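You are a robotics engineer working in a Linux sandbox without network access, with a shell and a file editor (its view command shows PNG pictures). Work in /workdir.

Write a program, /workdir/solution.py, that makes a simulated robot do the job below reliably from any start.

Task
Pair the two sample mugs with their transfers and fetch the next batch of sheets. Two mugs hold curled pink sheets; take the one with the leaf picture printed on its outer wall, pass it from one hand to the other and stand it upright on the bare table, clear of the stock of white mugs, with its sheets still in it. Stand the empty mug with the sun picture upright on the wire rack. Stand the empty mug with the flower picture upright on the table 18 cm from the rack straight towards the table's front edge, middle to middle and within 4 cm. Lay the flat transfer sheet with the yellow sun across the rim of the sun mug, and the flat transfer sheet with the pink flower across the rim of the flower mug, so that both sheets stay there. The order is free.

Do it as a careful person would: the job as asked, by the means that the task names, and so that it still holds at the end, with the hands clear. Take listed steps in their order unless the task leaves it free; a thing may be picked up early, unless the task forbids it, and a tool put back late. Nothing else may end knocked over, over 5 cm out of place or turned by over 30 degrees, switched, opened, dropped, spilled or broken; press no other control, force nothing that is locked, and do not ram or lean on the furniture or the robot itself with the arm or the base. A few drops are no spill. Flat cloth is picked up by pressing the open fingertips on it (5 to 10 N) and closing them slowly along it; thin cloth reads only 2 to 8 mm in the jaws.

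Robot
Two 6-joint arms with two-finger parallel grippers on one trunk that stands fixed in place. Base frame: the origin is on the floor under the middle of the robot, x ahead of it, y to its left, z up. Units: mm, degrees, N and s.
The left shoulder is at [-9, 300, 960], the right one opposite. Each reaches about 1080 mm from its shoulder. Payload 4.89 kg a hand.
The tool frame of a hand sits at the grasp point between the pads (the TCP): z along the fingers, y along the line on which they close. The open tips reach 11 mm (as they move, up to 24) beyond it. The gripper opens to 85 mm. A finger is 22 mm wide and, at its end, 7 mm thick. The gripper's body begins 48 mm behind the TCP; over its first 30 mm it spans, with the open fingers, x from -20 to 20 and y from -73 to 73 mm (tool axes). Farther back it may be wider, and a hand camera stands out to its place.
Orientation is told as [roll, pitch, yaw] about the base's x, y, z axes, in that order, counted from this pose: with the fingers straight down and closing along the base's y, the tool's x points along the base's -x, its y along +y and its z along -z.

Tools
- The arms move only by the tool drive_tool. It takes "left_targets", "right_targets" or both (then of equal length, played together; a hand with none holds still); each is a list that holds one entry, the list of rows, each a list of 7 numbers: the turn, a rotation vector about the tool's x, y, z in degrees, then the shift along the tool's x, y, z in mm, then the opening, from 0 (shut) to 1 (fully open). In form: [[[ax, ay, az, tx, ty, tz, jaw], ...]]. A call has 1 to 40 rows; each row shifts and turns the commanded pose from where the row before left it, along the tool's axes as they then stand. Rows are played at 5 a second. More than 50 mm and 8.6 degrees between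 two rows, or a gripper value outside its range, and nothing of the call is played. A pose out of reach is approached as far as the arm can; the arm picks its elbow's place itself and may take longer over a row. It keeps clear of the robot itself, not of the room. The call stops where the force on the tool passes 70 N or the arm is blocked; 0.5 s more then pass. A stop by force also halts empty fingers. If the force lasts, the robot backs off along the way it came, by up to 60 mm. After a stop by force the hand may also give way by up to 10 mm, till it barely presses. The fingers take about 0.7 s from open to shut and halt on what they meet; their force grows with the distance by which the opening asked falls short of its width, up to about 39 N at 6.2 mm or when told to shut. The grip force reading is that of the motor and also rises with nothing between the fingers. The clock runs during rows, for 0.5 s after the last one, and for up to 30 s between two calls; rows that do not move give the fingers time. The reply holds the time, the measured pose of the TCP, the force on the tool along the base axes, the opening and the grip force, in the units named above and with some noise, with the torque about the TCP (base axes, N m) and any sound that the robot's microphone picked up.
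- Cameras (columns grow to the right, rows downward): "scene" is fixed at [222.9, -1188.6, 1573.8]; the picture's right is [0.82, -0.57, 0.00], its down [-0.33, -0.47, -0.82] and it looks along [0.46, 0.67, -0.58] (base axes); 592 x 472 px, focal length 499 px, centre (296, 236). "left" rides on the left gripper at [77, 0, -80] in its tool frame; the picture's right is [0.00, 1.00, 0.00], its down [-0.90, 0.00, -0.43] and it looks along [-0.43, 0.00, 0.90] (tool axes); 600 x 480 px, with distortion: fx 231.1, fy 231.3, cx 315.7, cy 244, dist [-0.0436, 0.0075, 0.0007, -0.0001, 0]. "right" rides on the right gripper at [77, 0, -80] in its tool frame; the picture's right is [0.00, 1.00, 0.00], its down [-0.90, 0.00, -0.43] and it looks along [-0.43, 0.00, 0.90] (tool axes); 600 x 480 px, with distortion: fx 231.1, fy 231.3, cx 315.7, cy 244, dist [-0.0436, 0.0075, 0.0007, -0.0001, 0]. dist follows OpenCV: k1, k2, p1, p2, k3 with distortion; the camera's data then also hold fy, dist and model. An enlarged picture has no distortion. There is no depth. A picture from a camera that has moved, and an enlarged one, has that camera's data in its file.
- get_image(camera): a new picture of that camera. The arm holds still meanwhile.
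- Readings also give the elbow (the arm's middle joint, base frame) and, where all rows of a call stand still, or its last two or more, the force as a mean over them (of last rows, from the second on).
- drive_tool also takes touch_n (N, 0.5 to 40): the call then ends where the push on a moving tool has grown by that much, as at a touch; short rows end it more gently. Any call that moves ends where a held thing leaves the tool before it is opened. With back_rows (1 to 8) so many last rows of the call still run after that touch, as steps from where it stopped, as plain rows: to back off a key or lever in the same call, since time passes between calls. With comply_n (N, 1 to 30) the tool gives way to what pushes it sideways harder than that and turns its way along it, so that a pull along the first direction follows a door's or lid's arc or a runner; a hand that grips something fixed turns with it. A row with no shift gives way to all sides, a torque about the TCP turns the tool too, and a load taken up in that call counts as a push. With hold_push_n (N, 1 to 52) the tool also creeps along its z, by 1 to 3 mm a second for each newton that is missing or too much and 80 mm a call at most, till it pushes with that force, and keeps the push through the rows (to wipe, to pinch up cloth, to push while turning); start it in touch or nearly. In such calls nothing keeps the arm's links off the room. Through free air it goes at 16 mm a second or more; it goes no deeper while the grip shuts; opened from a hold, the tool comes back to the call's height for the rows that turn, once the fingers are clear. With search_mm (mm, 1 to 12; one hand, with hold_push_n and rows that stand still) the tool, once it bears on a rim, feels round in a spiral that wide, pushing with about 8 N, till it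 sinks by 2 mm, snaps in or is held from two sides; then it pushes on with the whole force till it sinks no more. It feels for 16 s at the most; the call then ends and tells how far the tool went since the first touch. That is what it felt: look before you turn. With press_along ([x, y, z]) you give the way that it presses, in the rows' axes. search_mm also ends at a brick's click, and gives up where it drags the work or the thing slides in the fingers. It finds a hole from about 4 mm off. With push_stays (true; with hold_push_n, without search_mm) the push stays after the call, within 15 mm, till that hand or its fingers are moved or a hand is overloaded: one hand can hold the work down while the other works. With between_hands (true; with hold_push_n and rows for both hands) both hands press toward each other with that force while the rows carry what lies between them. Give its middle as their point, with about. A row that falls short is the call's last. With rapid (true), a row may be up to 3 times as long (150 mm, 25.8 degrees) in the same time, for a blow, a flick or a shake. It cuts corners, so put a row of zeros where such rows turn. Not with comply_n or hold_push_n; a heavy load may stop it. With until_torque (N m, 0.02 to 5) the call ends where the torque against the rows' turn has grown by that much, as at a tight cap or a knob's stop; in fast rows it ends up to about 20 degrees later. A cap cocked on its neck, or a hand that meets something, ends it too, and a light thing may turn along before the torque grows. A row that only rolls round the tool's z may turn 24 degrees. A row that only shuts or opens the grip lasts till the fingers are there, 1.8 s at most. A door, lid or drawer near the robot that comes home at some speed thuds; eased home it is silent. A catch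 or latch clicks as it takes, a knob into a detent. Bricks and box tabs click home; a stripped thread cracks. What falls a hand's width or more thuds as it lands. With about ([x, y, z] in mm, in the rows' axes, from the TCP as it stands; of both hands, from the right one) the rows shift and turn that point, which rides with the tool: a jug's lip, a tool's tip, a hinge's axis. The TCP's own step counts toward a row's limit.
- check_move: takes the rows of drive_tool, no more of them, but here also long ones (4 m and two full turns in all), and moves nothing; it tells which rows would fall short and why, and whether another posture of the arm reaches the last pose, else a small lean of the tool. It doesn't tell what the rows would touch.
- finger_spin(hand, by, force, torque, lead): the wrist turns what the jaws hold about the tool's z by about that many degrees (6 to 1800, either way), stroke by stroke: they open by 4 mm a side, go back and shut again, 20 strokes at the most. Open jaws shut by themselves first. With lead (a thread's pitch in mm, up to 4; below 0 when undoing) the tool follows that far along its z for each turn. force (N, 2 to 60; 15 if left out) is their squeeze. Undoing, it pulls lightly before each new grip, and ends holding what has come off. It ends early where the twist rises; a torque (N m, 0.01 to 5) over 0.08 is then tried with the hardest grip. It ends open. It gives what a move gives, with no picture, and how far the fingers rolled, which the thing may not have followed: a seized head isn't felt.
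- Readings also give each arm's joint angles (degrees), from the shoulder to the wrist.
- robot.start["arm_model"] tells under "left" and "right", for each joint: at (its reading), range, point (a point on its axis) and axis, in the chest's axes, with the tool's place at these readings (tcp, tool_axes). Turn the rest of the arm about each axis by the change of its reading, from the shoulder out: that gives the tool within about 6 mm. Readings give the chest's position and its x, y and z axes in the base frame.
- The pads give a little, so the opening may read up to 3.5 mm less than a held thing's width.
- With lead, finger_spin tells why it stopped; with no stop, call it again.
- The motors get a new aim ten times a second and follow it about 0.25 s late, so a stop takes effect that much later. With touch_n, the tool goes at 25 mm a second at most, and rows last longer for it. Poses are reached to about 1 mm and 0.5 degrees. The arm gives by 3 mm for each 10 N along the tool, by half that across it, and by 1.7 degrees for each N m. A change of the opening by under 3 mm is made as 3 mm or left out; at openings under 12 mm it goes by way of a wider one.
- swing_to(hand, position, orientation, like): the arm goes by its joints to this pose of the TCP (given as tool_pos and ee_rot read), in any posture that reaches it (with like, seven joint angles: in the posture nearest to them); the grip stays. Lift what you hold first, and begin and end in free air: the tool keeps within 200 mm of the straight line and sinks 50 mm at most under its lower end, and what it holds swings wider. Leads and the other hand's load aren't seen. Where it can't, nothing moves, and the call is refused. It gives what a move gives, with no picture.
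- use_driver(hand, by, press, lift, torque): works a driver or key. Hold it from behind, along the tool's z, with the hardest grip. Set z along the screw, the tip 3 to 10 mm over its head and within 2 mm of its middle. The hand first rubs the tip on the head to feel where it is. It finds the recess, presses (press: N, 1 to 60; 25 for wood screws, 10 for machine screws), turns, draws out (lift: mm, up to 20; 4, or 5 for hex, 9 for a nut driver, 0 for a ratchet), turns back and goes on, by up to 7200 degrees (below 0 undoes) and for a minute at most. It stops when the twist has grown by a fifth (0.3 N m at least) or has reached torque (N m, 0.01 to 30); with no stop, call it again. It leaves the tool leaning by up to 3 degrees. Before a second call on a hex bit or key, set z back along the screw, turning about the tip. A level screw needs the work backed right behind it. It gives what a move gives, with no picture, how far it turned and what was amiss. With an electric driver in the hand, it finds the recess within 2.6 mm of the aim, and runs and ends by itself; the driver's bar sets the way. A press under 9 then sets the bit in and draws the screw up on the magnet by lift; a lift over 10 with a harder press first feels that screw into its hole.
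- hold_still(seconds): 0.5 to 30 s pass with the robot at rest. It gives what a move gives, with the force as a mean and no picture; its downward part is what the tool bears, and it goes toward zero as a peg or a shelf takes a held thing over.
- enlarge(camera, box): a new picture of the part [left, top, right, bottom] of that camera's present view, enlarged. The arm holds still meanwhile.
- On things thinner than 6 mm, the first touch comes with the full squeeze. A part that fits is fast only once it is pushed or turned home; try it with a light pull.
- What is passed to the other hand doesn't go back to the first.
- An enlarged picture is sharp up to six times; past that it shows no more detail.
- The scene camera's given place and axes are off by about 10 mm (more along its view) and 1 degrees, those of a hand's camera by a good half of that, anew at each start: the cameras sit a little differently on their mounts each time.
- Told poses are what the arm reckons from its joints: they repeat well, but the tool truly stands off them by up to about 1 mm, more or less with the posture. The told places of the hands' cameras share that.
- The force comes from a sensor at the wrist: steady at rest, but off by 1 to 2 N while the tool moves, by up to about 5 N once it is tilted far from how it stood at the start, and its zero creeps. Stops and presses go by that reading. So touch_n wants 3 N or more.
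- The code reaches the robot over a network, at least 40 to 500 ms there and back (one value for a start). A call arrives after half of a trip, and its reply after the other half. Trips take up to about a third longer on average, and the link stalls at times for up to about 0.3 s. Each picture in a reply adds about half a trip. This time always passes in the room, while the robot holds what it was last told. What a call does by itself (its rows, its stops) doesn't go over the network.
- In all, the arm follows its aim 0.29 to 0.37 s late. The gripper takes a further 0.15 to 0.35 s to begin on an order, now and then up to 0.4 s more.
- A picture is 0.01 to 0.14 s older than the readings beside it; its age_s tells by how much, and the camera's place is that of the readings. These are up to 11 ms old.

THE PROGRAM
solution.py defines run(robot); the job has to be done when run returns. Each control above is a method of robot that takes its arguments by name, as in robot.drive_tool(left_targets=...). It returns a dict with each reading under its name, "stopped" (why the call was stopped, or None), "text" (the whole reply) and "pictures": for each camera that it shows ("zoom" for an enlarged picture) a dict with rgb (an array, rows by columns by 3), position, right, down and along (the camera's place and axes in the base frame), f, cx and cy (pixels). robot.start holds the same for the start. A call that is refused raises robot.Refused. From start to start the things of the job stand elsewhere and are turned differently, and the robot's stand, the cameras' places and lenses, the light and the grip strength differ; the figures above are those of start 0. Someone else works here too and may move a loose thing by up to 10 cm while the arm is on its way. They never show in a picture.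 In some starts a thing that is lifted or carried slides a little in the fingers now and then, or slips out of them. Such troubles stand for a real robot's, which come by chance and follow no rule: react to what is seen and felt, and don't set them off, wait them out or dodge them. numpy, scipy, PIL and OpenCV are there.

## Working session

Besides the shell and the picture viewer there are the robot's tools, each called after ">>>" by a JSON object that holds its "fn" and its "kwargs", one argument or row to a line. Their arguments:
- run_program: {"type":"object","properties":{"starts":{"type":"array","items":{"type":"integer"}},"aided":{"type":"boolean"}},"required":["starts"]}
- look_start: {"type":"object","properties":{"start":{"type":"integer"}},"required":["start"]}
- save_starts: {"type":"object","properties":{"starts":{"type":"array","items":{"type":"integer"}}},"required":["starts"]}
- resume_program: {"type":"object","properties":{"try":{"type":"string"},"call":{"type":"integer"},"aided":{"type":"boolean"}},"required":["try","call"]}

Start 0 reads:
time: 0.0
left_tool_pos: [560.4, -20.9, 1070.8]
left_ee_rot: [0.0, 0.0, 0.0]
left_wrist_force: [0.0, 0.0, 0.0]
left_moment: [0.0, 0.0, 0.0]
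left_gripper_width: 85.3
left_finger_force: 0.1
left_joint angles: [29.8, 22.6, 0.0, 73.3, 95.9, 90.0, 29.8]
left_elbow: [197.9, 332.9, 1351.9]
right_tool_pos: [210.9, -788.5, 1088.9]
right_ee_rot: [0.0, 0.0, 0.0]
right_wrist_force: [0.0, 0.0, 0.0]
right_moment: [0.0, 0.0, 0.0]
right_gripper_width: 85.3
right_finger_force: 0.0
right_joint angles: [-87.4, -15.7, 0.0, 111.3, 95.5, 90.0, -87.3]
right_elbow: [61.9, -305.0, 1369.0]
chest position: [-0.1, 0.0, 960.1]
chest axes: [[1.0, -0.0002, 0.0], [0.0002, 1.0, 0.0], [0.0, 0.0, 1.0]]
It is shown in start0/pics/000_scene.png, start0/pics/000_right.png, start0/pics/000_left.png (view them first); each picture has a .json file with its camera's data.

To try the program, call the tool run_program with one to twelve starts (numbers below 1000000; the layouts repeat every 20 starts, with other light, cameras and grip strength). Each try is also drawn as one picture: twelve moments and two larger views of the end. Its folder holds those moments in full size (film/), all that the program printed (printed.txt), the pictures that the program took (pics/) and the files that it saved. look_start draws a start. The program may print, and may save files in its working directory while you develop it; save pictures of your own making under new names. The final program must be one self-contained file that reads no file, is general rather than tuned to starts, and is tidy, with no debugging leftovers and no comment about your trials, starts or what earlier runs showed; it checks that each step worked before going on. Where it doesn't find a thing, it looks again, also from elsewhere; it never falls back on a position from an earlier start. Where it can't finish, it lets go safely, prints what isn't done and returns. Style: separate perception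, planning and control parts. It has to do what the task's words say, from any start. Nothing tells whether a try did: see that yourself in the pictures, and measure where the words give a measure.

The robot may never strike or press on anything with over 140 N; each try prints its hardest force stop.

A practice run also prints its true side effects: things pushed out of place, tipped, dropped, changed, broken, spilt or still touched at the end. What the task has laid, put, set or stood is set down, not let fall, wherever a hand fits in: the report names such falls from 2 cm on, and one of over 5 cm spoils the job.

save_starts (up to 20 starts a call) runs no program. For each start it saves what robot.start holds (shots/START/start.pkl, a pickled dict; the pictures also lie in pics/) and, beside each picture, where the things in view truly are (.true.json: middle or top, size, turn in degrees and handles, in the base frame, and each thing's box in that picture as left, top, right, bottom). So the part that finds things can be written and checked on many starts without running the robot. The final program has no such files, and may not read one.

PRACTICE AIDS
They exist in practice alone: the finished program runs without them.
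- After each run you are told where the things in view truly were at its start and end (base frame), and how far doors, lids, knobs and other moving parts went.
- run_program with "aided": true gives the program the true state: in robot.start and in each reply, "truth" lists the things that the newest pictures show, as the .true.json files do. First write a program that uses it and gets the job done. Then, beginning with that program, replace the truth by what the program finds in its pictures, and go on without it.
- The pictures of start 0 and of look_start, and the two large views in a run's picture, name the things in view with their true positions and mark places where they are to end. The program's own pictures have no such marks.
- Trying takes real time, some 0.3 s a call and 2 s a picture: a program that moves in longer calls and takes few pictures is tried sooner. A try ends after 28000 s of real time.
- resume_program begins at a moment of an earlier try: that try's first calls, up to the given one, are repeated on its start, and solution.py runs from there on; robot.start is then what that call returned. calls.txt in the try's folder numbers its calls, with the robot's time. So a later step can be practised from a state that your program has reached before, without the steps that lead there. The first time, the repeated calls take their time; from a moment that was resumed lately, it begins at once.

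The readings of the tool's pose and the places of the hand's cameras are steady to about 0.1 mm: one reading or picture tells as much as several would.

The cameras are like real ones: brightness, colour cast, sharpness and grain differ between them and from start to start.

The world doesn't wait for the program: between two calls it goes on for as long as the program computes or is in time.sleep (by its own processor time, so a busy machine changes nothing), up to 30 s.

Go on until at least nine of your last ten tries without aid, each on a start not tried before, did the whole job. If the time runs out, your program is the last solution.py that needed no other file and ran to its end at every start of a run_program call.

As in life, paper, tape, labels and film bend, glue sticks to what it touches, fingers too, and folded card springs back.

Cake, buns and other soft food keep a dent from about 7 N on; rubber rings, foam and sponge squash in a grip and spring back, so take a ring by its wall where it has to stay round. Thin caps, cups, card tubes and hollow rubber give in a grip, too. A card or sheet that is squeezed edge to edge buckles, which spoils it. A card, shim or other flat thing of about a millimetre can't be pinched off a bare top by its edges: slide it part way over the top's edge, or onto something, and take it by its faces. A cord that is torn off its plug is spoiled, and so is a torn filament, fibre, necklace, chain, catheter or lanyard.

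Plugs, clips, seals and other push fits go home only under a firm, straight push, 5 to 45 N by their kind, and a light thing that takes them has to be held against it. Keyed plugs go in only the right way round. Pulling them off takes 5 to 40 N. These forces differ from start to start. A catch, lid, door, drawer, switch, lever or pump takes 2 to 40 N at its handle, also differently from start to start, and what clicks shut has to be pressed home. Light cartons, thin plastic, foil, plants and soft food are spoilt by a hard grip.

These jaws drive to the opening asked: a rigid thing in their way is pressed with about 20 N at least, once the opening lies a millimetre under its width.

```bash
cd /workdir && ls -laR . | head -50 && cat start0/pics/*.json && nproc && free -g && python3 -c "import cv2,scipy,numpy,sys;print(cv2.__version__,scipy.__version__,numpy.__version__,sys.version)"; pip list 2>/dev/null
```

```text
.:
total 16
drwxr-xr-x  4 agent agent 4096 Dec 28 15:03 .
drwxr-xr-x 22 root  root  4096 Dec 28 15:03 ..
drwxr-xr-x  2 agent agent 4096 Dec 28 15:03 pics
drwxr-xr-x  3 agent agent 4096 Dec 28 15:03 start0

./pics:
total 8
drwxr-xr-x 2 agent agent 4096 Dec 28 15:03 .
drwxr-xr-x 4 agent agent 4096 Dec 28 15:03 ..

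./start0:
total 12
drwxr-xr-x 3 agent agent 4096 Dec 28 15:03 .
drwxr-xr-x 4 agent agent 4096 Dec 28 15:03 ..
drwxr-xr-x 2 agent agent 4096 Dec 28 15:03 pics

./start0/pics:
total 1200
drwxr-xr-x 2 agent agent   4096 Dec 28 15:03 .
drwxr-xr-x 3 agent agent   4096 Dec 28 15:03 ..
-rw-r--r-- 1 agent agent    274 Jan  1  1970 000_left.json
-rw-r--r-- 1 agent agent 356940 Jan  1  1970 000_left.png
-rw-r--r-- 1 agent agent    274 Jan  1  1970 000_right.json
-rw-r--r-- 1 agent agent 381223 Jan  1  1970 000_right.png
-rw-r--r-- 1 agent agent    198 Jan  1  1970 000_scene.json
-rw-r--r-- 1 agent agent 461043 Jan  1  1970 000_scene.png
{"position": [484.8, -20.8, 1150.2], "right": [-0.0014, 1.0, -0.0011], "down": [0.9026, 0.0018, 0.4304], "along": [0.4304, -0.0004, -0.9026], "f": 231.1, "cx": 315.7, "cy": 244.0, "fy": 231.3, "dist": [-0.0436, 0.0075, 0.0007, -0.0001, 0], "model": "radial", "age_s": 0.041}{"position": [133.5, -788.8, 1169.2], "right": [-0.0016, 1.0, -0.0002], "down": [0.9031, 0.0015, 0.4294], "along": [0.4294, 0.0005, -0.9031], "f": 231.1, "cx": 315.7, "cy": 244.0, "fy": 231.3, "dist": [-0.0436, 0.0075, 0.0007, -0.0001, 0], "model": "radial", "age_s": 0.028}{"position": [222.9, -1188.6, 1573.8], "right": [0.8228, -0.5684, 0.0], "down": [-0.3273, -0.4738, -0.8176], "along": [0.4647, 0.6727, -0.5758], "f": 499.0, "cx": 296.0, "cy": 236.0, "age_s": 0.044}2
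               total        used        free      shared  buff/cache   available
Mem:               3           0           3           0           0           3
Swap:              0           0           0
4.12.0 1.16.1 2.3.5 3.13.15 (main, Aug  5 2026, 12:25:43) [GCC 15.3.0]
```

View /workdir/start0/pics/000_scene.png

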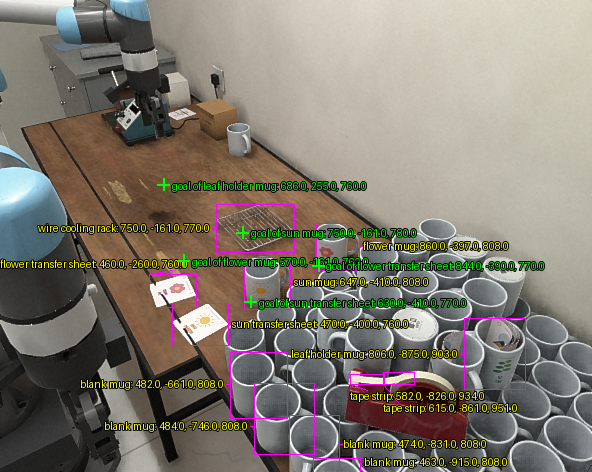

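View /workdir/start0/pics/000_right.png

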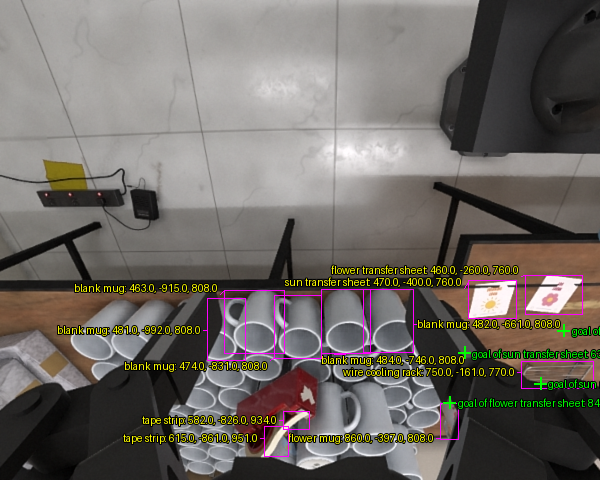

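View /workdir/start0/pics/000_left.png

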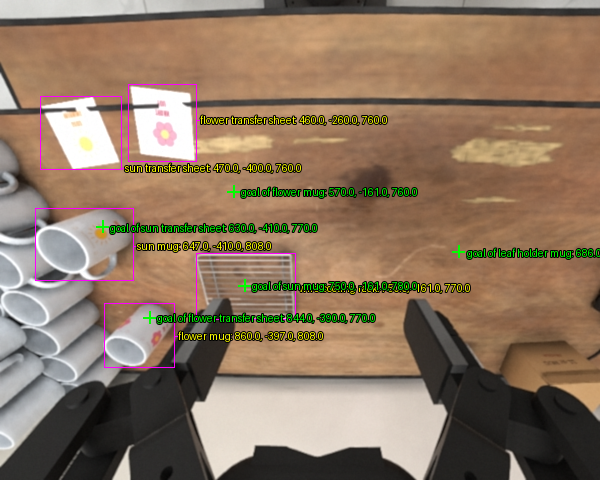

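>>> {"fn": "save_starts", "kwargs": {
  "starts": [0,1,2,3,4,5,6,7,8,9,10,11,12,13,14,15,16,17,18,19]
}}

```text
shots/0: start.pkl, pics/000_scene.true.json, pics/000_right.true.json, pics/000_left.true.json
shots/1: start.pkl, pics/000_scene.true.json, pics/000_right.true.json, pics/000_left.true.json
shots/2: start.pkl, pics/000_scene.true.json, pics/000_right.true.json, pics/000_left.true.json
shots/3: start.pkl, pics/000_scene.true.json, pics/000_right.true.json, pics/000_left.true.json
shots/4: start.pkl, pics/000_scene.true.json, pics/000_right.true.json, pics/000_left.true.json
shots/5: start.pkl, pics/000_scene.true.json, pics/000_right.true.json, pics/000_left.true.json
shots/6: start.pkl, pics/000_scene.true.json, pics/000_right.true.json, pics/000_left.true.json
shots/7: start.pkl, pics/000_scene.true.json, pics/000_right.true.json, pics/000_left.true.json
shots/8: start.pkl, pics/000_scene.true.json, pics/000_right.true.json, pics/000_left.true.json
shots/9: start.pkl, pics/000_scene.true.json, pics/000_right.true.json, pics/000_left.true.json
shots/10: start.pkl, pics/000_scene.true.json, pics/000_right.true.json, pics/000_left.true.json
shots/11: start.pkl, pics/000_scene.true.json, pics/000_right.true.json, pics/000_left.true.json
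shots/12: start.pkl, pics/000_scene.true.json, pics/000_right.true.json, pics/000_left.true.json
shots/13: start.pkl, pics/000_scene.true.json, pics/000_right.true.json, pics/000_left.true.json
shots/14: start.pkl, pics/000_scene.true.json, pics/000_right.true.json, pics/000_left.true.json
shots/15: start.pkl, pics/000_scene.true.json, pics/000_right.true.json, pics/000_left.true.json
shots/16: start.pkl, pics/000_scene.true.json, pics/000_right.true.json, pics/000_left.true.json
shots/17: start.pkl, pics/000_scene.true.json, pics/000_right.true.json, pics/000_left.true.json
shots/18: start.pkl, pics/000_scene.true.json, pics/000_right.true.json, pics/000_left.true.json
shots/19: start.pkl, pics/000_scene.true.json, pics/000_right.true.json, pics/000_left.true.json
```

```bash
cd /workdir && ls shots/0 shots/0/pics && python3 -m json.tool shots/0/pics/000_scene.true.json | tr -d ' \n' | sed 's/},{/},\n{/g'; echo; python3 -c "
import pickle,numpy as np
d=pickle.load(open('shots/0/start.pkl','rb'))
for k,v in d.items():
    if k=='pictures':
        for c,p in v.items(): print(c,{a:(b if a!='rgb' else (b.shape,b.dtype)) for a,b in p.items()})
    else: print(k,':',v)
"
```

```text
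shots/0:
pics
start.pkl

shots/0/pics:
000_left.json
000_left.png
000_left.true.json
000_right.json
000_right.png
000_right.true.json
000_scene.json
000_scene.png
000_scene.true.json
{"time_s":0.0,"things":[{"name":"leafholdermug","centre":[806.0,-875.0,903.0],"size":[114.0,80.0,96.0],"yaw":128.0,"tilt":0,"foot_top_z":[855.0,951.0],"handles":[[774.0,-834.0,905.0]],"box":[464,318,525,389]},
{"name":"worktable","top":[686.0,255.0,760.0],"size":[1490.0,722.0],"yaw":-90.0},
{"name":"sunmug","centre":[647.0,-410.0,808.0],"size":[114.0,80.0,96.0],"yaw":0.0,"tilt":0,"foot_top_z":[760.0,855.0],"handles":[[699.0,-410.0,809.0]],"box":[244,257,290,309]},
{"name":"coolingrack","top":[750.0,-161.0,780.0],"size":[176.0,150.0],"yaw":-90.0},
{"name":"suntransfersheet","centre":[470.0,-400.0,760.0],"corners":[[521.0,-439.0,760.0],[512.0,-351.0,760.0],[419.0,-361.0,760.0],[428.0,-449.0,760.0]],"top_z":760.0,"own_corners":[[419.0,-361.0,760.0],[428.0,-449.0,760.0],[521.0,-439.0,760.0],[512.0,-351.0,760.0]],"lies_open":1.0,"box":[172,303,228,345]},
{"name":"flowermug","centre":[860.0,-397.0,808.0],"size":[114.0,80.0,96.0],"yaw":-23.0,"tilt":0,"foot_top_z":[760.0,855.0],"handles":[[907.0,-417.0,809.0]],"box":[316,223,359,270]},
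{"name":"flowertransfersheet","centre":[460.0,-260.0,760.0],"corners":[[513.0,-223.0,760.0],[420.0,-210.0,760.0],[407.0,-297.0,760.0],[500.0,-310.0,760.0]],"top_z":760.0,"own_corners":[[420.0,-210.0,760.0],[407.0,-297.0,760.0],[500.0,-310.0,760.0],[513.0,-223.0,760.0]],"lies_open":1.0,"box":[149,274,196,307]},
{"name":"wirecoolingrack","centre":[750.0,-161.0,770.0],"size":[180.0,155.0,21.0],"yaw":-90.0,"tilt":0,"foot_top_z":[760.0,781.0],"box":[216,204,294,252]},
{"name":"blankmug","centre":[484.0,-746.0,808.0],"size":[114.0,80.0,96.0],"yaw":-49.0,"tilt":0,"foot_top_z":[760.0,855.0],"handles":[[518.0,-785.0,809.0]],"box":[254,383,314,454]},
{"name":"blankmug","centre":[474.0,-831.0,808.0],"size":[114.0,80.0,96.0],"yaw":-138.0,"tilt":0,"foot_top_z":[760.0,855.0],"handles":[[435.0,-865.0,809.0]],"box":[289,415,339,472]},
{"name":"tapestrip","centre":[582.0,-826.0,934.0],"corners":[[604.0,-841.0,937.0],[569.0,-803.0,932.0],[560.0,-811.0,932.0],[595.0,-849.0,937.0]],"top_z":937.0,"own_corners":[[569.0,-803.0,932.0],[560.0,-811.0,932.0],[595.0,-849.0,937.0],[604.0,-841.0,937.0]],"lies_open":1.0,"box":[350,374,384,384]},
{"name":"blankmug","centre":[463.0,-915.0,808.0],"size":[114.0,80.0,96.0],"yaw":-121.0,"tilt":0,"foot_top_z":[760.0,855.0],"handles":[[437.0,-960.0,809.0]],"box":[313,458,360,472]},
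{"name":"blankmug","centre":[482.0,-661.0,808.0],"size":[114.0,80.0,96.0],"yaw":-53.0,"tilt":0,"foot_top_z":[760.0,855.0],"handles":[[514.0,-702.0,809.0]],"box":[230,352,287,418]},
{"name":"tapestrip","centre":[615.0,-861.0,951.0],"corners":[[634.0,-872.0,966.0],[604.0,-841.0,937.0],[596.0,-849.0,937.0],[625.0,-881.0,966.0]],"top_z":966.0,"own_corners":[[604.0,-841.0,937.0],[596.0,-849.0,937.0],[625.0,-881.0,966.0],[634.0,-872.0,966.0]],"lies_open":1.0,"box":[383,372,414,384]},
{"name":"blankmug","centre":[481.0,-992.0,808.0],"size":[114.0,80.0,96.0],"yaw":-128.0,"tilt":0,"foot_top_z":[760.0,855.0],"handles":[[449.0,-1033.0,809.0]]}]}
stopped : None
text : time: 0.0
left_tool_pos: [560.4, -20.9, 1070.8]
left_ee_rot: [0.0, 0.0, 0.0]
left_wrist_force: [0.0, 0.0, 0.0]
left_moment: [0.0, 0.0, 0.0]
left_gripper_width: 85.3
left_finger_force: 0.1
left_joint angles: [29.8, 22.6, 0.0, 73.3, 95.9, 90.0, 29.8]
left_elbow: [197.9, 332.9, 1351.9]
right_tool_pos: [210.9, -788.5, 1088.9]
right_ee_rot: [0.0, 0.0, 0.0]
right_wrist_force: [0.0, 0.0, 0.0]
right_moment: [0.0, 0.0, 0.0]
right_gripper_width: 85.3
right_finger_force: 0.0
right_joint angles: [-87.4, -15.7, 0.0, 111.3, 95.5, 90.0, -87.3]
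right_elbow: [61.9, -305.0, 1369.0]
chest position: [-0.1, 0.0, 960.1]
chest axes: [[1.0, -0.0002, 0.0], [0.0002, 1.0, 0.0], [0.0, 0.0, 1.0]]
time : 0.0
left_tool_pos : [560.4, -20.9, 1070.8]
left_ee_rot : [0.0, 0.0, 0.0]
left_wrist_force : [0.0, 0.0, 0.0]
left_moment : [0.0, 0.0, 0.0]
left_gripper_width : 85.3
left_finger_force : 0.1
left_joint angles : [29.8, 22.6, 0.0, 73.3, 95.9, 90.0, 29.8]
left_elbow : [197.9, 332.9, 1351.9]
right_tool_pos : [210.9, -788.5, 1088.9]
right_ee_rot : [0.0, 0.0, 0.0]
right_wrist_force : [0.0, 0.0, 0.0]
right_moment : [0.0, 0.0, 0.0]
right_gripper_width : 85.3
right_finger_force : 0.0
right_joint angles : [-87.4, -15.7, 0.0, 111.3, 95.5, 90.0, -87.3]
right_elbow : [61.9, -305.0, 1369.0]
chest position : [-0.1, 0.0, 960.1]
chest axes : [[1.0, -0.0002, 0.0], [0.0002, 1.0, 0.0], [0.0, 0.0, 1.0]]
scene {'position': array([  222.9, -1188.6,  1573.8]), 'right': array([ 0.8228, -0.5684,  0.    ]), 'down': array([-0.3273, -0.4738, -0.8176]), 'along': array([ 0.4647,  0.6727, -0.5758]), 'f': 499.0, 'cx': 296.0, 'cy': 236.0, 'age_s': 0.044, 'rgb': ((472, 592, 3), dtype('uint8'))}
right {'position': array([ 133.5, -788.8, 1169.2]), 'right': array([-1.6e-03,  1.0e+00, -2.0e-04]), 'down': array([0.9031, 0.0015, 0.4294]), 'along': array([ 4.294e-01,  5.000e-04, -9.031e-01]), 'f': 231.1, 'cx': 315.7, 'cy': 244.0, 'fy': 231.3, 'dist': array([-0.0436,  0.0075,  0.0007, -0.0001,  0.    ]), 'model': 'radial', 'age_s': 0.028, 'rgb': ((480, 600, 3), dtype('uint8'))}
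left {'position': array([ 484.8,  -20.8, 1150.2]), 'right': array([-0.0014,  1.    , -0.0011]), 'down': array([0.9026, 0.0018, 0.4304]), 'along': array([ 4.304e-01, -4.000e-04, -9.026e-01]), 'f': 231.1, 'cx': 315.7, 'cy': 244.0, 'fy': 231.3, 'dist': array([-0.0436,  0.0075,  0.0007, -0.0001,  0.    ]), 'model': 'radial', 'age_s': 0.041, 'rgb': ((480, 600, 3), dtype('uint8'))}
arm_model : {'left': {'at': [29.78, 22.56, 0.0, 73.26, 95.87, 89.99, 29.77], 'range': [[-170.0, 170.0], [-95.0, 112.0], [0.0, 0.0], [2.0, 164.0], [-66.0, 273.0], [-170.0, 170.0], [-175.0, 175.0]], 'point': [[60.0, 420.0, 0.0], [-8.5, 300.2, 0.0], [-8.5, 300.2, 0.0], [198.1, 332.9, 392.5], [536.6, 139.3, 352.7], [473.5, 29.0, 352.7], [560.3, -20.7, 252.7]], 'axis': [[0.0, 0.0, -1.0], [0.4966, 0.868, 0.0], [0.0, 0.0, 0.0], [0.4966, 0.868, 0.0], [-0.4966, -0.868, 0.0], [0.868, -0.4966, 0.0007], [-0.0005, 0.0006, 1.0]], 'slides': [False, False, False, False, False, False, False], 'tcp': [560.4, -20.8, 110.7], 'tool_axes': [[-1.0, 0.0002, -0.0005], [0.0002, 1.0, -0.0006], [0.0005, -0.0006, -1.0]]}, 'right': {'at': [-87.36, -15.72, 0.0, 111.28, 95.54, 90.04, -87.34], 'range': [[-170.0, 170.0], [-95.0, 112.0], [0.0, 0.0], [2.0, 164.0], [-66.0, 273.0], [-170.0, 170.0], [-175.0, 175.0]], 'point': [[60.0, -420.0, 0.0], [197.9, -413.6, 0.0], [197.9, -413.6, 0.0], [61.7, -304.7, 409.1], [79.7, -694.4, 371.1], [206.5, -688.6, 371.1], [211.1, -788.4, 271.1]], 'axis': [[0.0, 0.0, 1.0], [0.9989, 0.0461, 0.0], [0.0, 0.0, 0.0], [0.9989, 0.0461, 0.0], [-0.9989, -0.0461, 0.0], [-0.0461, 0.9989, 0.0004], [-0.0007, 0.0004, -1.0]], 'slides': [False, False, False, False, False, False, False], 'tcp': [211.0, -788.4, 129.0], 'tool_axes': [[-1.0, 0.0003, 0.0007], [0.0003, 1.0, 0.0004], [-0.0007, 0.0004, -1.0]]}}
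```

```bash
cd /workdir && mkdir -p dev v && cat > dev/mont.py <<'E'
import sys,cv2,numpy as np
def mont(ims,cols,scale=1.0,labels=None):
    out=[]
    for i,im in enumerate(ims):
        if isinstance(im,str): im=cv2.imread(im)
        im=cv2.resize(im,None,fx=scale,fy=scale,interpolation=cv2.INTER_AREA if scale<1 else cv2.INTER_CUBIC)
        if labels: cv2.putText(im,str(labels[i]),(4,16),0,0.55,(0,255,255),2)
        out.append(im)
    h=max(i.shape[0] for i in out);w=max(i.shape[1] for i in out)
    rows=(len(out)+cols-1)//cols
    M=np.zeros((rows*h,cols*w,3),np.uint8)
    for i,im in enumerate(out):
        r,c=divmod(i,cols);M[r*h:r*h+im.shape[0],c*w:c*w+im.shape[1]]=im
    return M
if __name__=='__main__':
    o,cols,s=sys.argv[1],int(sys.argv[2]),float(sys.argv[3])
    cv2.imwrite(o,mont(sys.argv[4:],cols,s,['/'.join(a.split('/')[-3::2]) for a in sys.argv[4:]]))
E
python3 dev/mont.py v/a.png 3 1 shots/{0,1,2,3,4,5,6,7,8}/pics/000_scene.png
```

```text
(no output)
```

View /workdir/v/a.png

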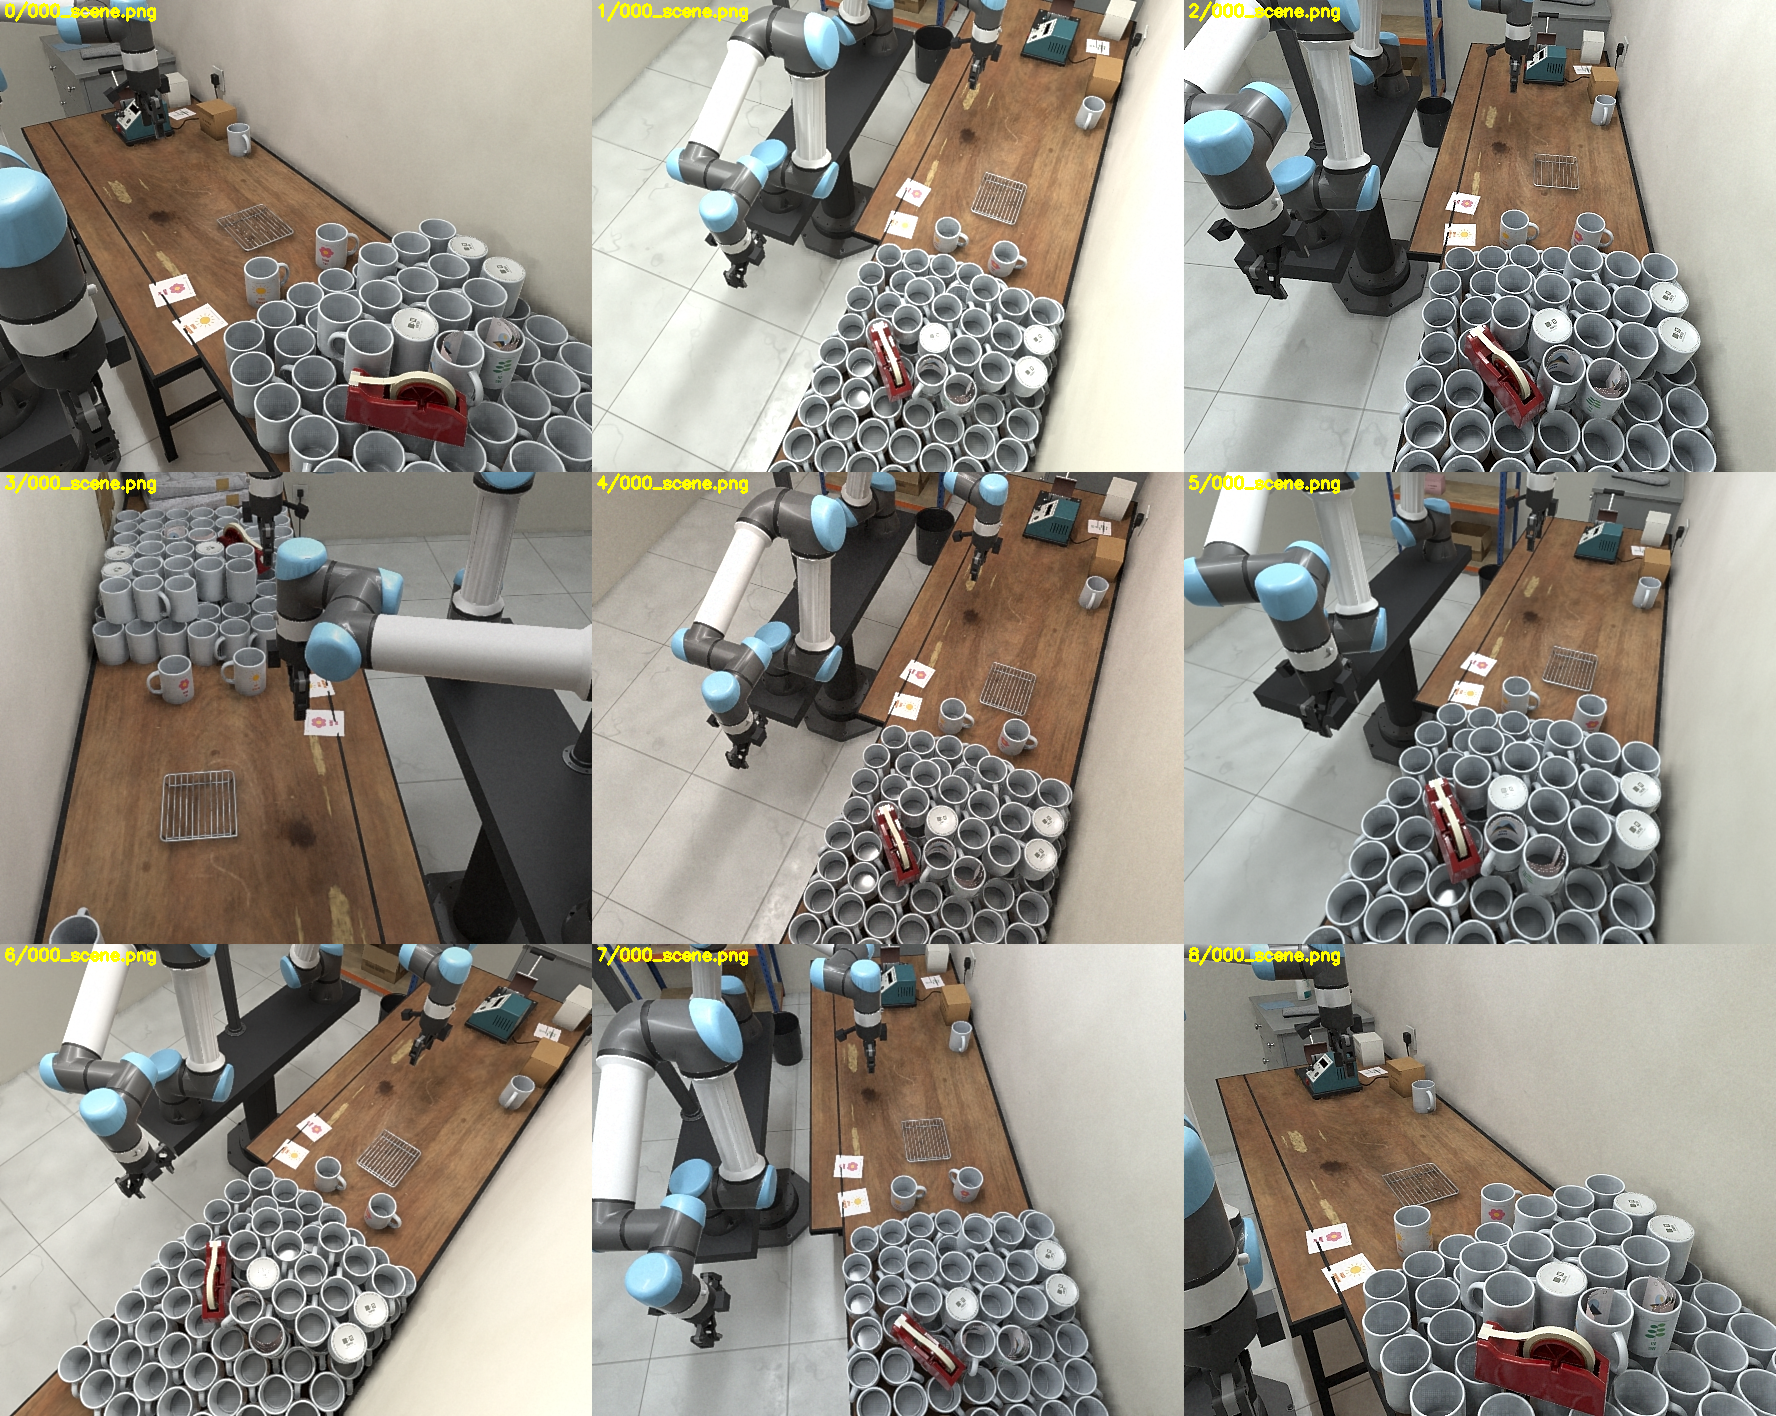

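```bash
cd /workdir && cat > dev/truth.py <<'E'
import json,pickle,numpy as np
def truth(s):
    T={}
    for c in ('scene','left','right'):
        for t in json.load(open(f'/workdir/shots/{s}/pics/000_{c}.true.json'))['things']:
            T.setdefault(t['name'],t)
    return T
if __name__=='__main__':
  for n in ['leaf holder mug','sun mug','flower mug','wire cooling rack','sun transfer sheet','flower transfer sheet','work table']:
    print(n)
    for s in range(20):
        T=truth(s)
        t=T.get(n) or T.get(n.replace(' ',''))
        if t is None: print(s,None);continue
        ex=''
        if 'own_corners' in t:
            c=np.array(t['own_corners']);e=c[3]-c[0];ex=(round(np.degrees(np.arctan2(e[1],e[0]))),np.linalg.norm(c[1]-c[0]).round(),np.linalg.norm(c[3]-c[0]).round(),t['top_z'])
        print(s,t.get('centre',t.get('top')),t.get('yaw',''),t.get('size',''),*ex,end=' | ')
    print()
  names=set()
  for s in range(20):
    names|=set(truth(s))
    d=pickle.load(open(f'shots/{s}/start.pkl','rb'))
    print(s,d['left_tool_pos'],d['right_tool_pos'],d['chest position'],d['pictures']['scene']['position'],d['pictures']['scene']['f'],d['pictures']['left']['f'],d['pictures']['left']['rgb'].shape)
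  print(names)
E
python3 dev/truth.py
```

```text
leaf holder mug
0 [806.0, -875.0, 903.0] 128.0 [114.0, 80.0, 96.0] | 1 [806.0, -825.0, 903.0] 128.0 [114.0, 80.0, 96.0] | 2 [806.0, -825.0, 903.0] 128.0 [114.0, 80.0, 96.0] | 3 [806.0, -825.0, 903.0] 128.0 [114.0, 80.0, 96.0] | 4 [806.0, -825.0, 903.0] 128.0 [114.0, 80.0, 96.0] | 5 [806.0, -775.0, 903.0] 128.0 [114.0, 80.0, 96.0] | 6 [806.0, -775.0, 903.0] 128.0 [114.0, 80.0, 96.0] | 7 [806.0, -875.0, 903.0] 128.0 [114.0, 80.0, 96.0] | 8 [756.0, -775.0, 903.0] 128.0 [114.0, 80.0, 96.0] | 9 [806.0, -825.0, 903.0] 128.0 [114.0, 80.0, 96.0] | 10 [856.0, -875.0, 903.0] 128.0 [114.0, 80.0, 96.0] | 11 [806.0, -825.0, 903.0] 128.0 [114.0, 80.0, 96.0] | 12 [806.0, -825.0, 903.0] 128.0 [114.0, 80.0, 96.0] | 13 [756.0, -875.0, 903.0] 128.0 [114.0, 80.0, 96.0] | 14 [756.0, -825.0, 903.0] 128.0 [114.0, 80.0, 96.0] | 15 [806.0, -825.0, 903.0] 128.0 [114.0, 80.0, 96.0] | 16 [756.0, -875.0, 903.0] 128.0 [114.0, 80.0, 96.0] | 17 [806.0, -825.0, 903.0] 128.0 [114.0, 80.0, 96.0] | 18 [806.0, -775.0, 903.0] 128.0 [114.0, 80.0, 96.0] | 19 [856.0, -825.0, 903.0] 128.0 [114.0, 80.0, 96.0] | 
sun mug
0 [647.0, -410.0, 808.0] 0.0 [114.0, 80.0, 96.0] | 1 [647.0, -360.0, 808.0] 0.0 [114.0, 80.0, 96.0] | 2 [647.0, -360.0, 808.0] 0.0 [114.0, 80.0, 96.0] | 3 [647.0, -360.0, 808.0] 0.0 [114.0, 80.0, 96.0] | 4 [647.0, -360.0, 808.0] 0.0 [114.0, 80.0, 96.0] | 5 [647.0, -310.0, 808.0] 0.0 [114.0, 80.0, 96.0] | 6 [647.0, -310.0, 808.0] 0.0 [114.0, 80.0, 96.0] | 7 [647.0, -410.0, 808.0] 0.0 [114.0, 80.0, 96.0] | 8 [572.0, -282.0, 808.0] 85.0 [114.0, 80.0, 96.0] | 9 [647.0, -360.0, 808.0] 0.0 [114.0, 80.0, 96.0] | 10 [679.0, -395.0, 808.0] -172.0 [114.0, 80.0, 96.0] | 11 [647.0, -360.0, 808.0] 0.0 [114.0, 80.0, 96.0] | 12 [647.0, -360.0, 808.0] 0.0 [114.0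, 80.0, 96.0] | 13 [597.0, -410.0, 808.0] 0.0 [114.0, 80.0, 96.0] | 14 [597.0, -360.0, 808.0] 0.0 [114.0, 80.0, 96.0] | 15 [647.0, -360.0, 808.0] 0.0 [114.0, 80.0, 96.0] | 16 [597.0, -410.0, 808.0] 0.0 [114.0, 80.0, 96.0] | 17 [647.0, -360.0, 808.0] 0.0 [114.0, 80.0, 96.0] | 18 [647.0, -310.0, 808.0] 0.0 [114.0, 80.0, 96.0] | 19 [685.0, -331.0, 808.0] 74.0 [114.0, 80.0, 96.0] | 
flower mug
0 [860.0, -397.0, 808.0] -23.0 [114.0, 80.0, 96.0] | 1 [837.0, -373.0, 808.0] 8.0 [114.0, 80.0, 96.0] | 2 [858.0, -351.0, 808.0] -18.0 [114.0, 80.0, 96.0] | 3 [829.0, -341.0, 808.0] 13.0 [114.0, 80.0, 96.0] | 4 [847.0, -360.0, 808.0] 0.0 [114.0, 80.0, 96.0] | 5 [851.0, -294.0, 808.0] 59.0 [114.0, 80.0, 96.0] | 6 [847.0, -310.0, 808.0] 0.0 [114.0, 80.0, 96.0] | 7 [826.0, -386.0, 808.0] 134.0 [114.0, 80.0, 96.0] | 8 [797.0, -310.0, 808.0] 0.0 [114.0, 80.0, 96.0] | 9 [838.0, -365.0, 808.0] -16.0 [114.0, 80.0, 96.0] | 10 [897.0, -410.0, 808.0] 0.0 [114.0, 80.0, 96.0] | 11 [853.0, -333.0, 808.0] 96.0 [114.0, 80.0, 96.0] | 12 [847.0, -360.0, 808.0] 0.0 [114.0, 80.0, 96.0] | 13 [797.0, -410.0, 808.0] 0.0 [114.0, 80.0, 96.0] | 14 [797.0, -360.0, 808.0] 0.0 [114.0, 80.0, 96.0] | 15 [847.0, -360.0, 808.0] 0.0 [114.0, 80.0, 96.0] | 16 [792.0, -395.0, 808.0] 121.0 [114.0, 80.0, 96.0] | 17 [847.0, -360.0, 808.0] 0.0 [114.0, 80.0, 96.0] | 18 [847.0, -310.0, 808.0] 0.0 [114.0, 80.0, 96.0] | 19 [897.0, -360.0, 808.0] 0.0 [114.0, 80.0, 96.0] | 
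wire cooling rack
0 [750.0, -161.0, 770.0] -90.0 [180.0, 155.0, 21.0] | 1 [745.0, -132.0, 770.0] -90.0 [180.0, 155.0, 21.0] | 2 [761.0, -26.0, 770.0] -90.0 [180.0, 155.0, 21.0] | 3 None
4 [768.0, -166.0, 770.0] -90.0 [180.0, 155.0, 21.0] | 5 None
6 None
7 [737.0, -184.0, 770.0] -90.0 [180.0, 155.0, 21.0] | 8 [680.0, -75.0, 770.0] -90.0 [180.0, 155.0, 21.0] | 9 [739.0, -113.0, 770.0] -90.0 [180.0, 155.0, 21.0] | 10 [792.0, -68.0, 770.0] -90.0 [180.0, 155.0, 21.0] | 11 [755.0, -31.0, 770.0] -90.0 [180.0, 155.0, 21.0] | 12 [732.0, 10.0, 770.0] -90.0 [180.0, 155.0, 21.0] | 13 [696.0, -217.0, 770.0] -90.0 [180.0, 155.0, 21.0] | 14 [695.0, -133.0, 770.0] -90.0 [180.0, 155.0, 21.0] | 15 [749.0, -35.0, 770.0] -90.0 [180.0, 155.0, 21.0] | 16 [700.0, -209.0, 770.0] -90.0 [180.0, 155.0, 21.0] | 17 [745.0, 5.0, 770.0] -90.0 [180.0, 155.0, 21.0] | 18 None
19 None

sun transfer sheet
0 [470.0, -400.0, 760.0]   6 88.0 94.0 760.0 | 1 [470.0, -350.0, 760.0]   6 88.0 94.0 760.0 | 2 [470.0, -350.0, 760.0]   6 88.0 94.0 760.0 | 3 [470.0, -350.0, 760.0]   6 88.0 94.0 760.0 | 4 [470.0, -350.0, 760.0]   6 88.0 94.0 760.0 | 5 [470.0, -300.0, 760.0]   6 88.0 94.0 760.0 | 6 [470.0, -300.0, 760.0]   6 88.0 94.0 760.0 | 7 [470.0, -400.0, 760.0]   6 88.0 94.0 760.0 | 8 [420.0, -300.0, 760.0]   6 88.0 94.0 760.0 | 9 [470.0, -350.0, 760.0]   6 88.0 94.0 760.0 | 10 [520.0, -400.0, 760.0]   6 88.0 94.0 760.0 | 11 [470.0, -350.0, 760.0]   6 88.0 94.0 760.0 | 12 [470.0, -350.0, 760.0]   6 88.0 94.0 760.0 | 13 [420.0, -400.0, 760.0]   6 88.0 94.0 760.0 | 14 [420.0, -350.0, 760.0]   6 88.0 94.0 760.0 | 15 [470.0, -350.0, 760.0]   6 88.0 94.0 760.0 | 16 [420.0, -400.0, 760.0]   6 88.0 94.0 760.0 | 17 [470.0, -350.0, 760.0]   6 88.0 94.0 760.0 | 18 [470.0, -300.0, 760.0]   6 88.0 94.0 760.0 | 19 [520.0, -350.0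, 760.0]   6 88.0 94.0 760.0 | 
flower transfer sheet
0 [460.0, -260.0, 760.0]   -8 88.0 94.0 760.0 | 1 [460.0, -210.0, 760.0]   -8 88.0 94.0 760.0 | 2 [460.0, -210.0, 760.0]   -8 88.0 94.0 760.0 | 3 [460.0, -210.0, 760.0]   -8 88.0 94.0 760.0 | 4 [460.0, -210.0, 760.0]   -8 88.0 94.0 760.0 | 5 [460.0, -160.0, 760.0]   -8 88.0 94.0 760.0 | 6 [460.0, -160.0, 760.0]   -8 88.0 94.0 760.0 | 7 [460.0, -260.0, 760.0]   -8 88.0 94.0 760.0 | 8 [410.0, -160.0, 760.0]   -8 88.0 94.0 760.0 | 9 [460.0, -210.0, 760.0]   -8 88.0 94.0 760.0 | 10 [510.0, -260.0, 760.0]   -8 88.0 94.0 760.0 | 11 [460.0, -210.0, 760.0]   -8 88.0 94.0 760.0 | 12 [460.0, -210.0, 760.0]   -8 88.0 94.0 760.0 | 13 [410.0, -260.0, 760.0]   -8 88.0 94.0 760.0 | 14 [410.0, -210.0, 760.0]   -8 88.0 94.0 760.0 | 15 [460.0, -210.0, 760.0]   -8 88.0 94.0 760.0 | 16 [410.0, -260.0, 760.0]   -8 88.0 94.0 760.0 | 17 [460.0, -210.0, 760.0]   -8 88.0 94.0 760.0 | 18 [460.0, -160.0, 760.0]   -8 88.0 94.0 760.0 | 19 [510.0, -210.0, 760.0]   -8 88.0 94.0 760.0 | 
work table
0 [686.0, 255.0, 760.0] -90.0 [1490.0, 722.0] | 1 [686.0, 305.0, 760.0] -90.0 [1490.0, 722.0] | 2 [686.0, 305.0, 760.0] -90.0 [1490.0, 722.0] | 3 [686.0, 305.0, 760.0] -90.0 [1490.0, 722.0] | 4 [686.0, 305.0, 760.0] -90.0 [1490.0, 722.0] | 5 [686.0, 355.0, 760.0] -90.0 [1490.0, 722.0] | 6 [686.0, 355.0, 760.0] -90.0 [1490.0, 722.0] | 7 [686.0, 255.0, 760.0] -90.0 [1490.0, 722.0] | 8 [636.0, 355.0, 760.0] -90.0 [1490.0, 722.0] | 9 [686.0, 305.0, 760.0] -90.0 [1490.0, 722.0] | 10 [736.0, 255.0, 760.0] -90.0 [1490.0, 722.0] | 11 [686.0, 305.0, 760.0] -90.0 [1490.0, 722.0] | 12 [686.0, 305.0, 760.0] -90.0 [1490.0, 722.0] | 13 [636.0, 255.0, 760.0] -90.0 [1490.0, 722.0] | 14 [636.0, 305.0, 760.0] -90.0 [1490.0, 722.0] | 15 [686.0, 305.0, 760.0] -90.0 [1490.0,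 722.0] | 16 [636.0, 255.0, 760.0] -90.0 [1490.0, 722.0] | 17 [686.0, 305.0, 760.0] -90.0 [1490.0, 722.0] | 18 [686.0, 355.0, 760.0] -90.0 [1490.0, 722.0] | 19 [736.0, 305.0, 760.0] -90.0 [1490.0, 722.0] | 
0 [560.4, -20.9, 1070.8] [210.9, -788.5, 1088.9] [-0.1, 0.0, 960.1] [  222.9 -1188.6  1573.8] 499.0 231.1 (480, 600, 3)
1 [559.0, 47.1, 1095.2] [218.9, -774.9, 1016.7] [0.1, -0.1, 960.1] [  767.3 -1135.   2130.7] 476.7 231.1 (480, 600, 3)
2 [589.3, 113.8, 1016.5] [237.7, -768.9, 1080.5] [-0.1, 0.0, 959.9] [  604.5 -1148.1  1639.3] 400.9 231.1 (480, 600, 3)
3 [559.1, 43.2, 1071.0] [577.1, -462.1, 1083.4] [0.1, -0.1, 960.0] [ 670.5  902.8 1853.7] 648.4 231.1 (480, 600, 3)
4 [559.3, 41.0, 1056.1] [204.9, -769.4, 1008.5] [0.0, -0.1, 959.9] [  764.  -1142.4  2127.4] 478.6 231.1 (480, 600, 3)
5 [556.1, 70.0, 1094.3] [368.1, -698.4, 1051.7] [-0.1, -0.2, 960.0] [  792.  -1067.3  1629.5] 379.6 231.1 (480, 600, 3)
6 [651.1, 114.3, 1016.3] [371.6, -704.0, 1017.5] [0.0, 0.1, 960.0] [ 923.6 -814.6 1827.9] 360.4 231.1 (480, 600, 3)
7 [559.2, -37.0, 1023.0] [168.2, -769.2, 992.2] [0.0, -0.3, 960.2] [ 506.6 -978.2 1883.7] 384.6 231.1 (480, 600, 3)
8 [557.2, 56.3, 1078.5] [216.7, -756.4, 1036.4] [-0.0, -0.0, 959.9] [  272.8 -1155.1  1498.8] 504.9 231.1 (480, 600, 3)
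9 [560.2, 16.1, 1023.9] [569.7, -417.4, 1096.3] [0.0, -0.1, 960.1] [ 668.4  943.5 1816.8] 648.4 231.1 (480, 600, 3)
10 [557.5, 58.9, 1043.4] [226.6, -779.1, 1071.1] [-0.0, 0.1, 959.8] [  214.7 -1128.4  1655.5] 483.3 231.1 (480, 600, 3)
11 [588.2, 120.3, 1016.2] [231.4, -766.0, 1001.6] [-0.1, 0.0, 960.0] [  225.8 -1143.6  1571.8] 491.5 231.1 (480, 600, 3)
12 [635.0, 98.7, 1029.2] [230.4, -764.3, 1075.1] [0.1, 0.1, 960.0] [  564.7 -1223.7  1541.9] 477.4 231.1 (480, 600, 3)
13 [559.6, -33.7, 1056.1] [160.4, -777.5, 1019.1] [0.1, -0.0, 960.0] [  765.2 -1199.2  1610.3] 386.3 231.1 (480, 600, 3)
14 [591.5, 53.2, 1010.7] [221.4, -784.3, 1025.7] [0.0, 0.0, 960.1] [  742.9 -1081.6  2155.7] 470.0 231.1 (480, 600, 3)
15 [595.6, 78.0, 1024.8] [194.9, -756.8, 1002.6] [0.0, 0.0, 959.9] [ 871.4  424.5 1806.5] 429.8 231.1 (480, 600, 3)
16 [559.8, 4.1, 992.1] [197.0, -798.7, 1087.0] [0.1, -0.1, 959.9] [  675.7 -1551.8  1737.7] 618.0 231.1 (480, 600, 3)
17 [551.1, 101.9, 1044.7] [224.3, -762.3, 1010.7] [0.0, -0.1, 959.9] [  442.  -1188.8  2096.2] 574.9 231.1 (480, 600, 3)
18 [543.4, 136.3, 1091.8] [591.9, -370.5, 1053.3] [-0.0, -0.0, 960.0] [   -3.3 -1321.4  1666.8] 622.9 231.1 (480, 600, 3)
19 [560.0, 11.9, 1026.1] [605.5, -483.8, 1078.7] [-0.1, -0.0, 960.1] [ 906.9  437.8 1798.7] 483.8 231.1 (480, 600, 3)
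{'sun mug', 'tape strip', 'flower mug', 'tape dispenser', 'sun transfer sheet', 'work table', 'flower transfer sheet', 'leaf holder mug', 'blank mug', 'cooling rack', 'wire cooling rack'}
```

```bash
cd /workdir && python3 dev/mont.py v/a.png 3 1 shots/{0,1,2,3,4,5}/pics/000_left.png
```

```text
(no output)
```

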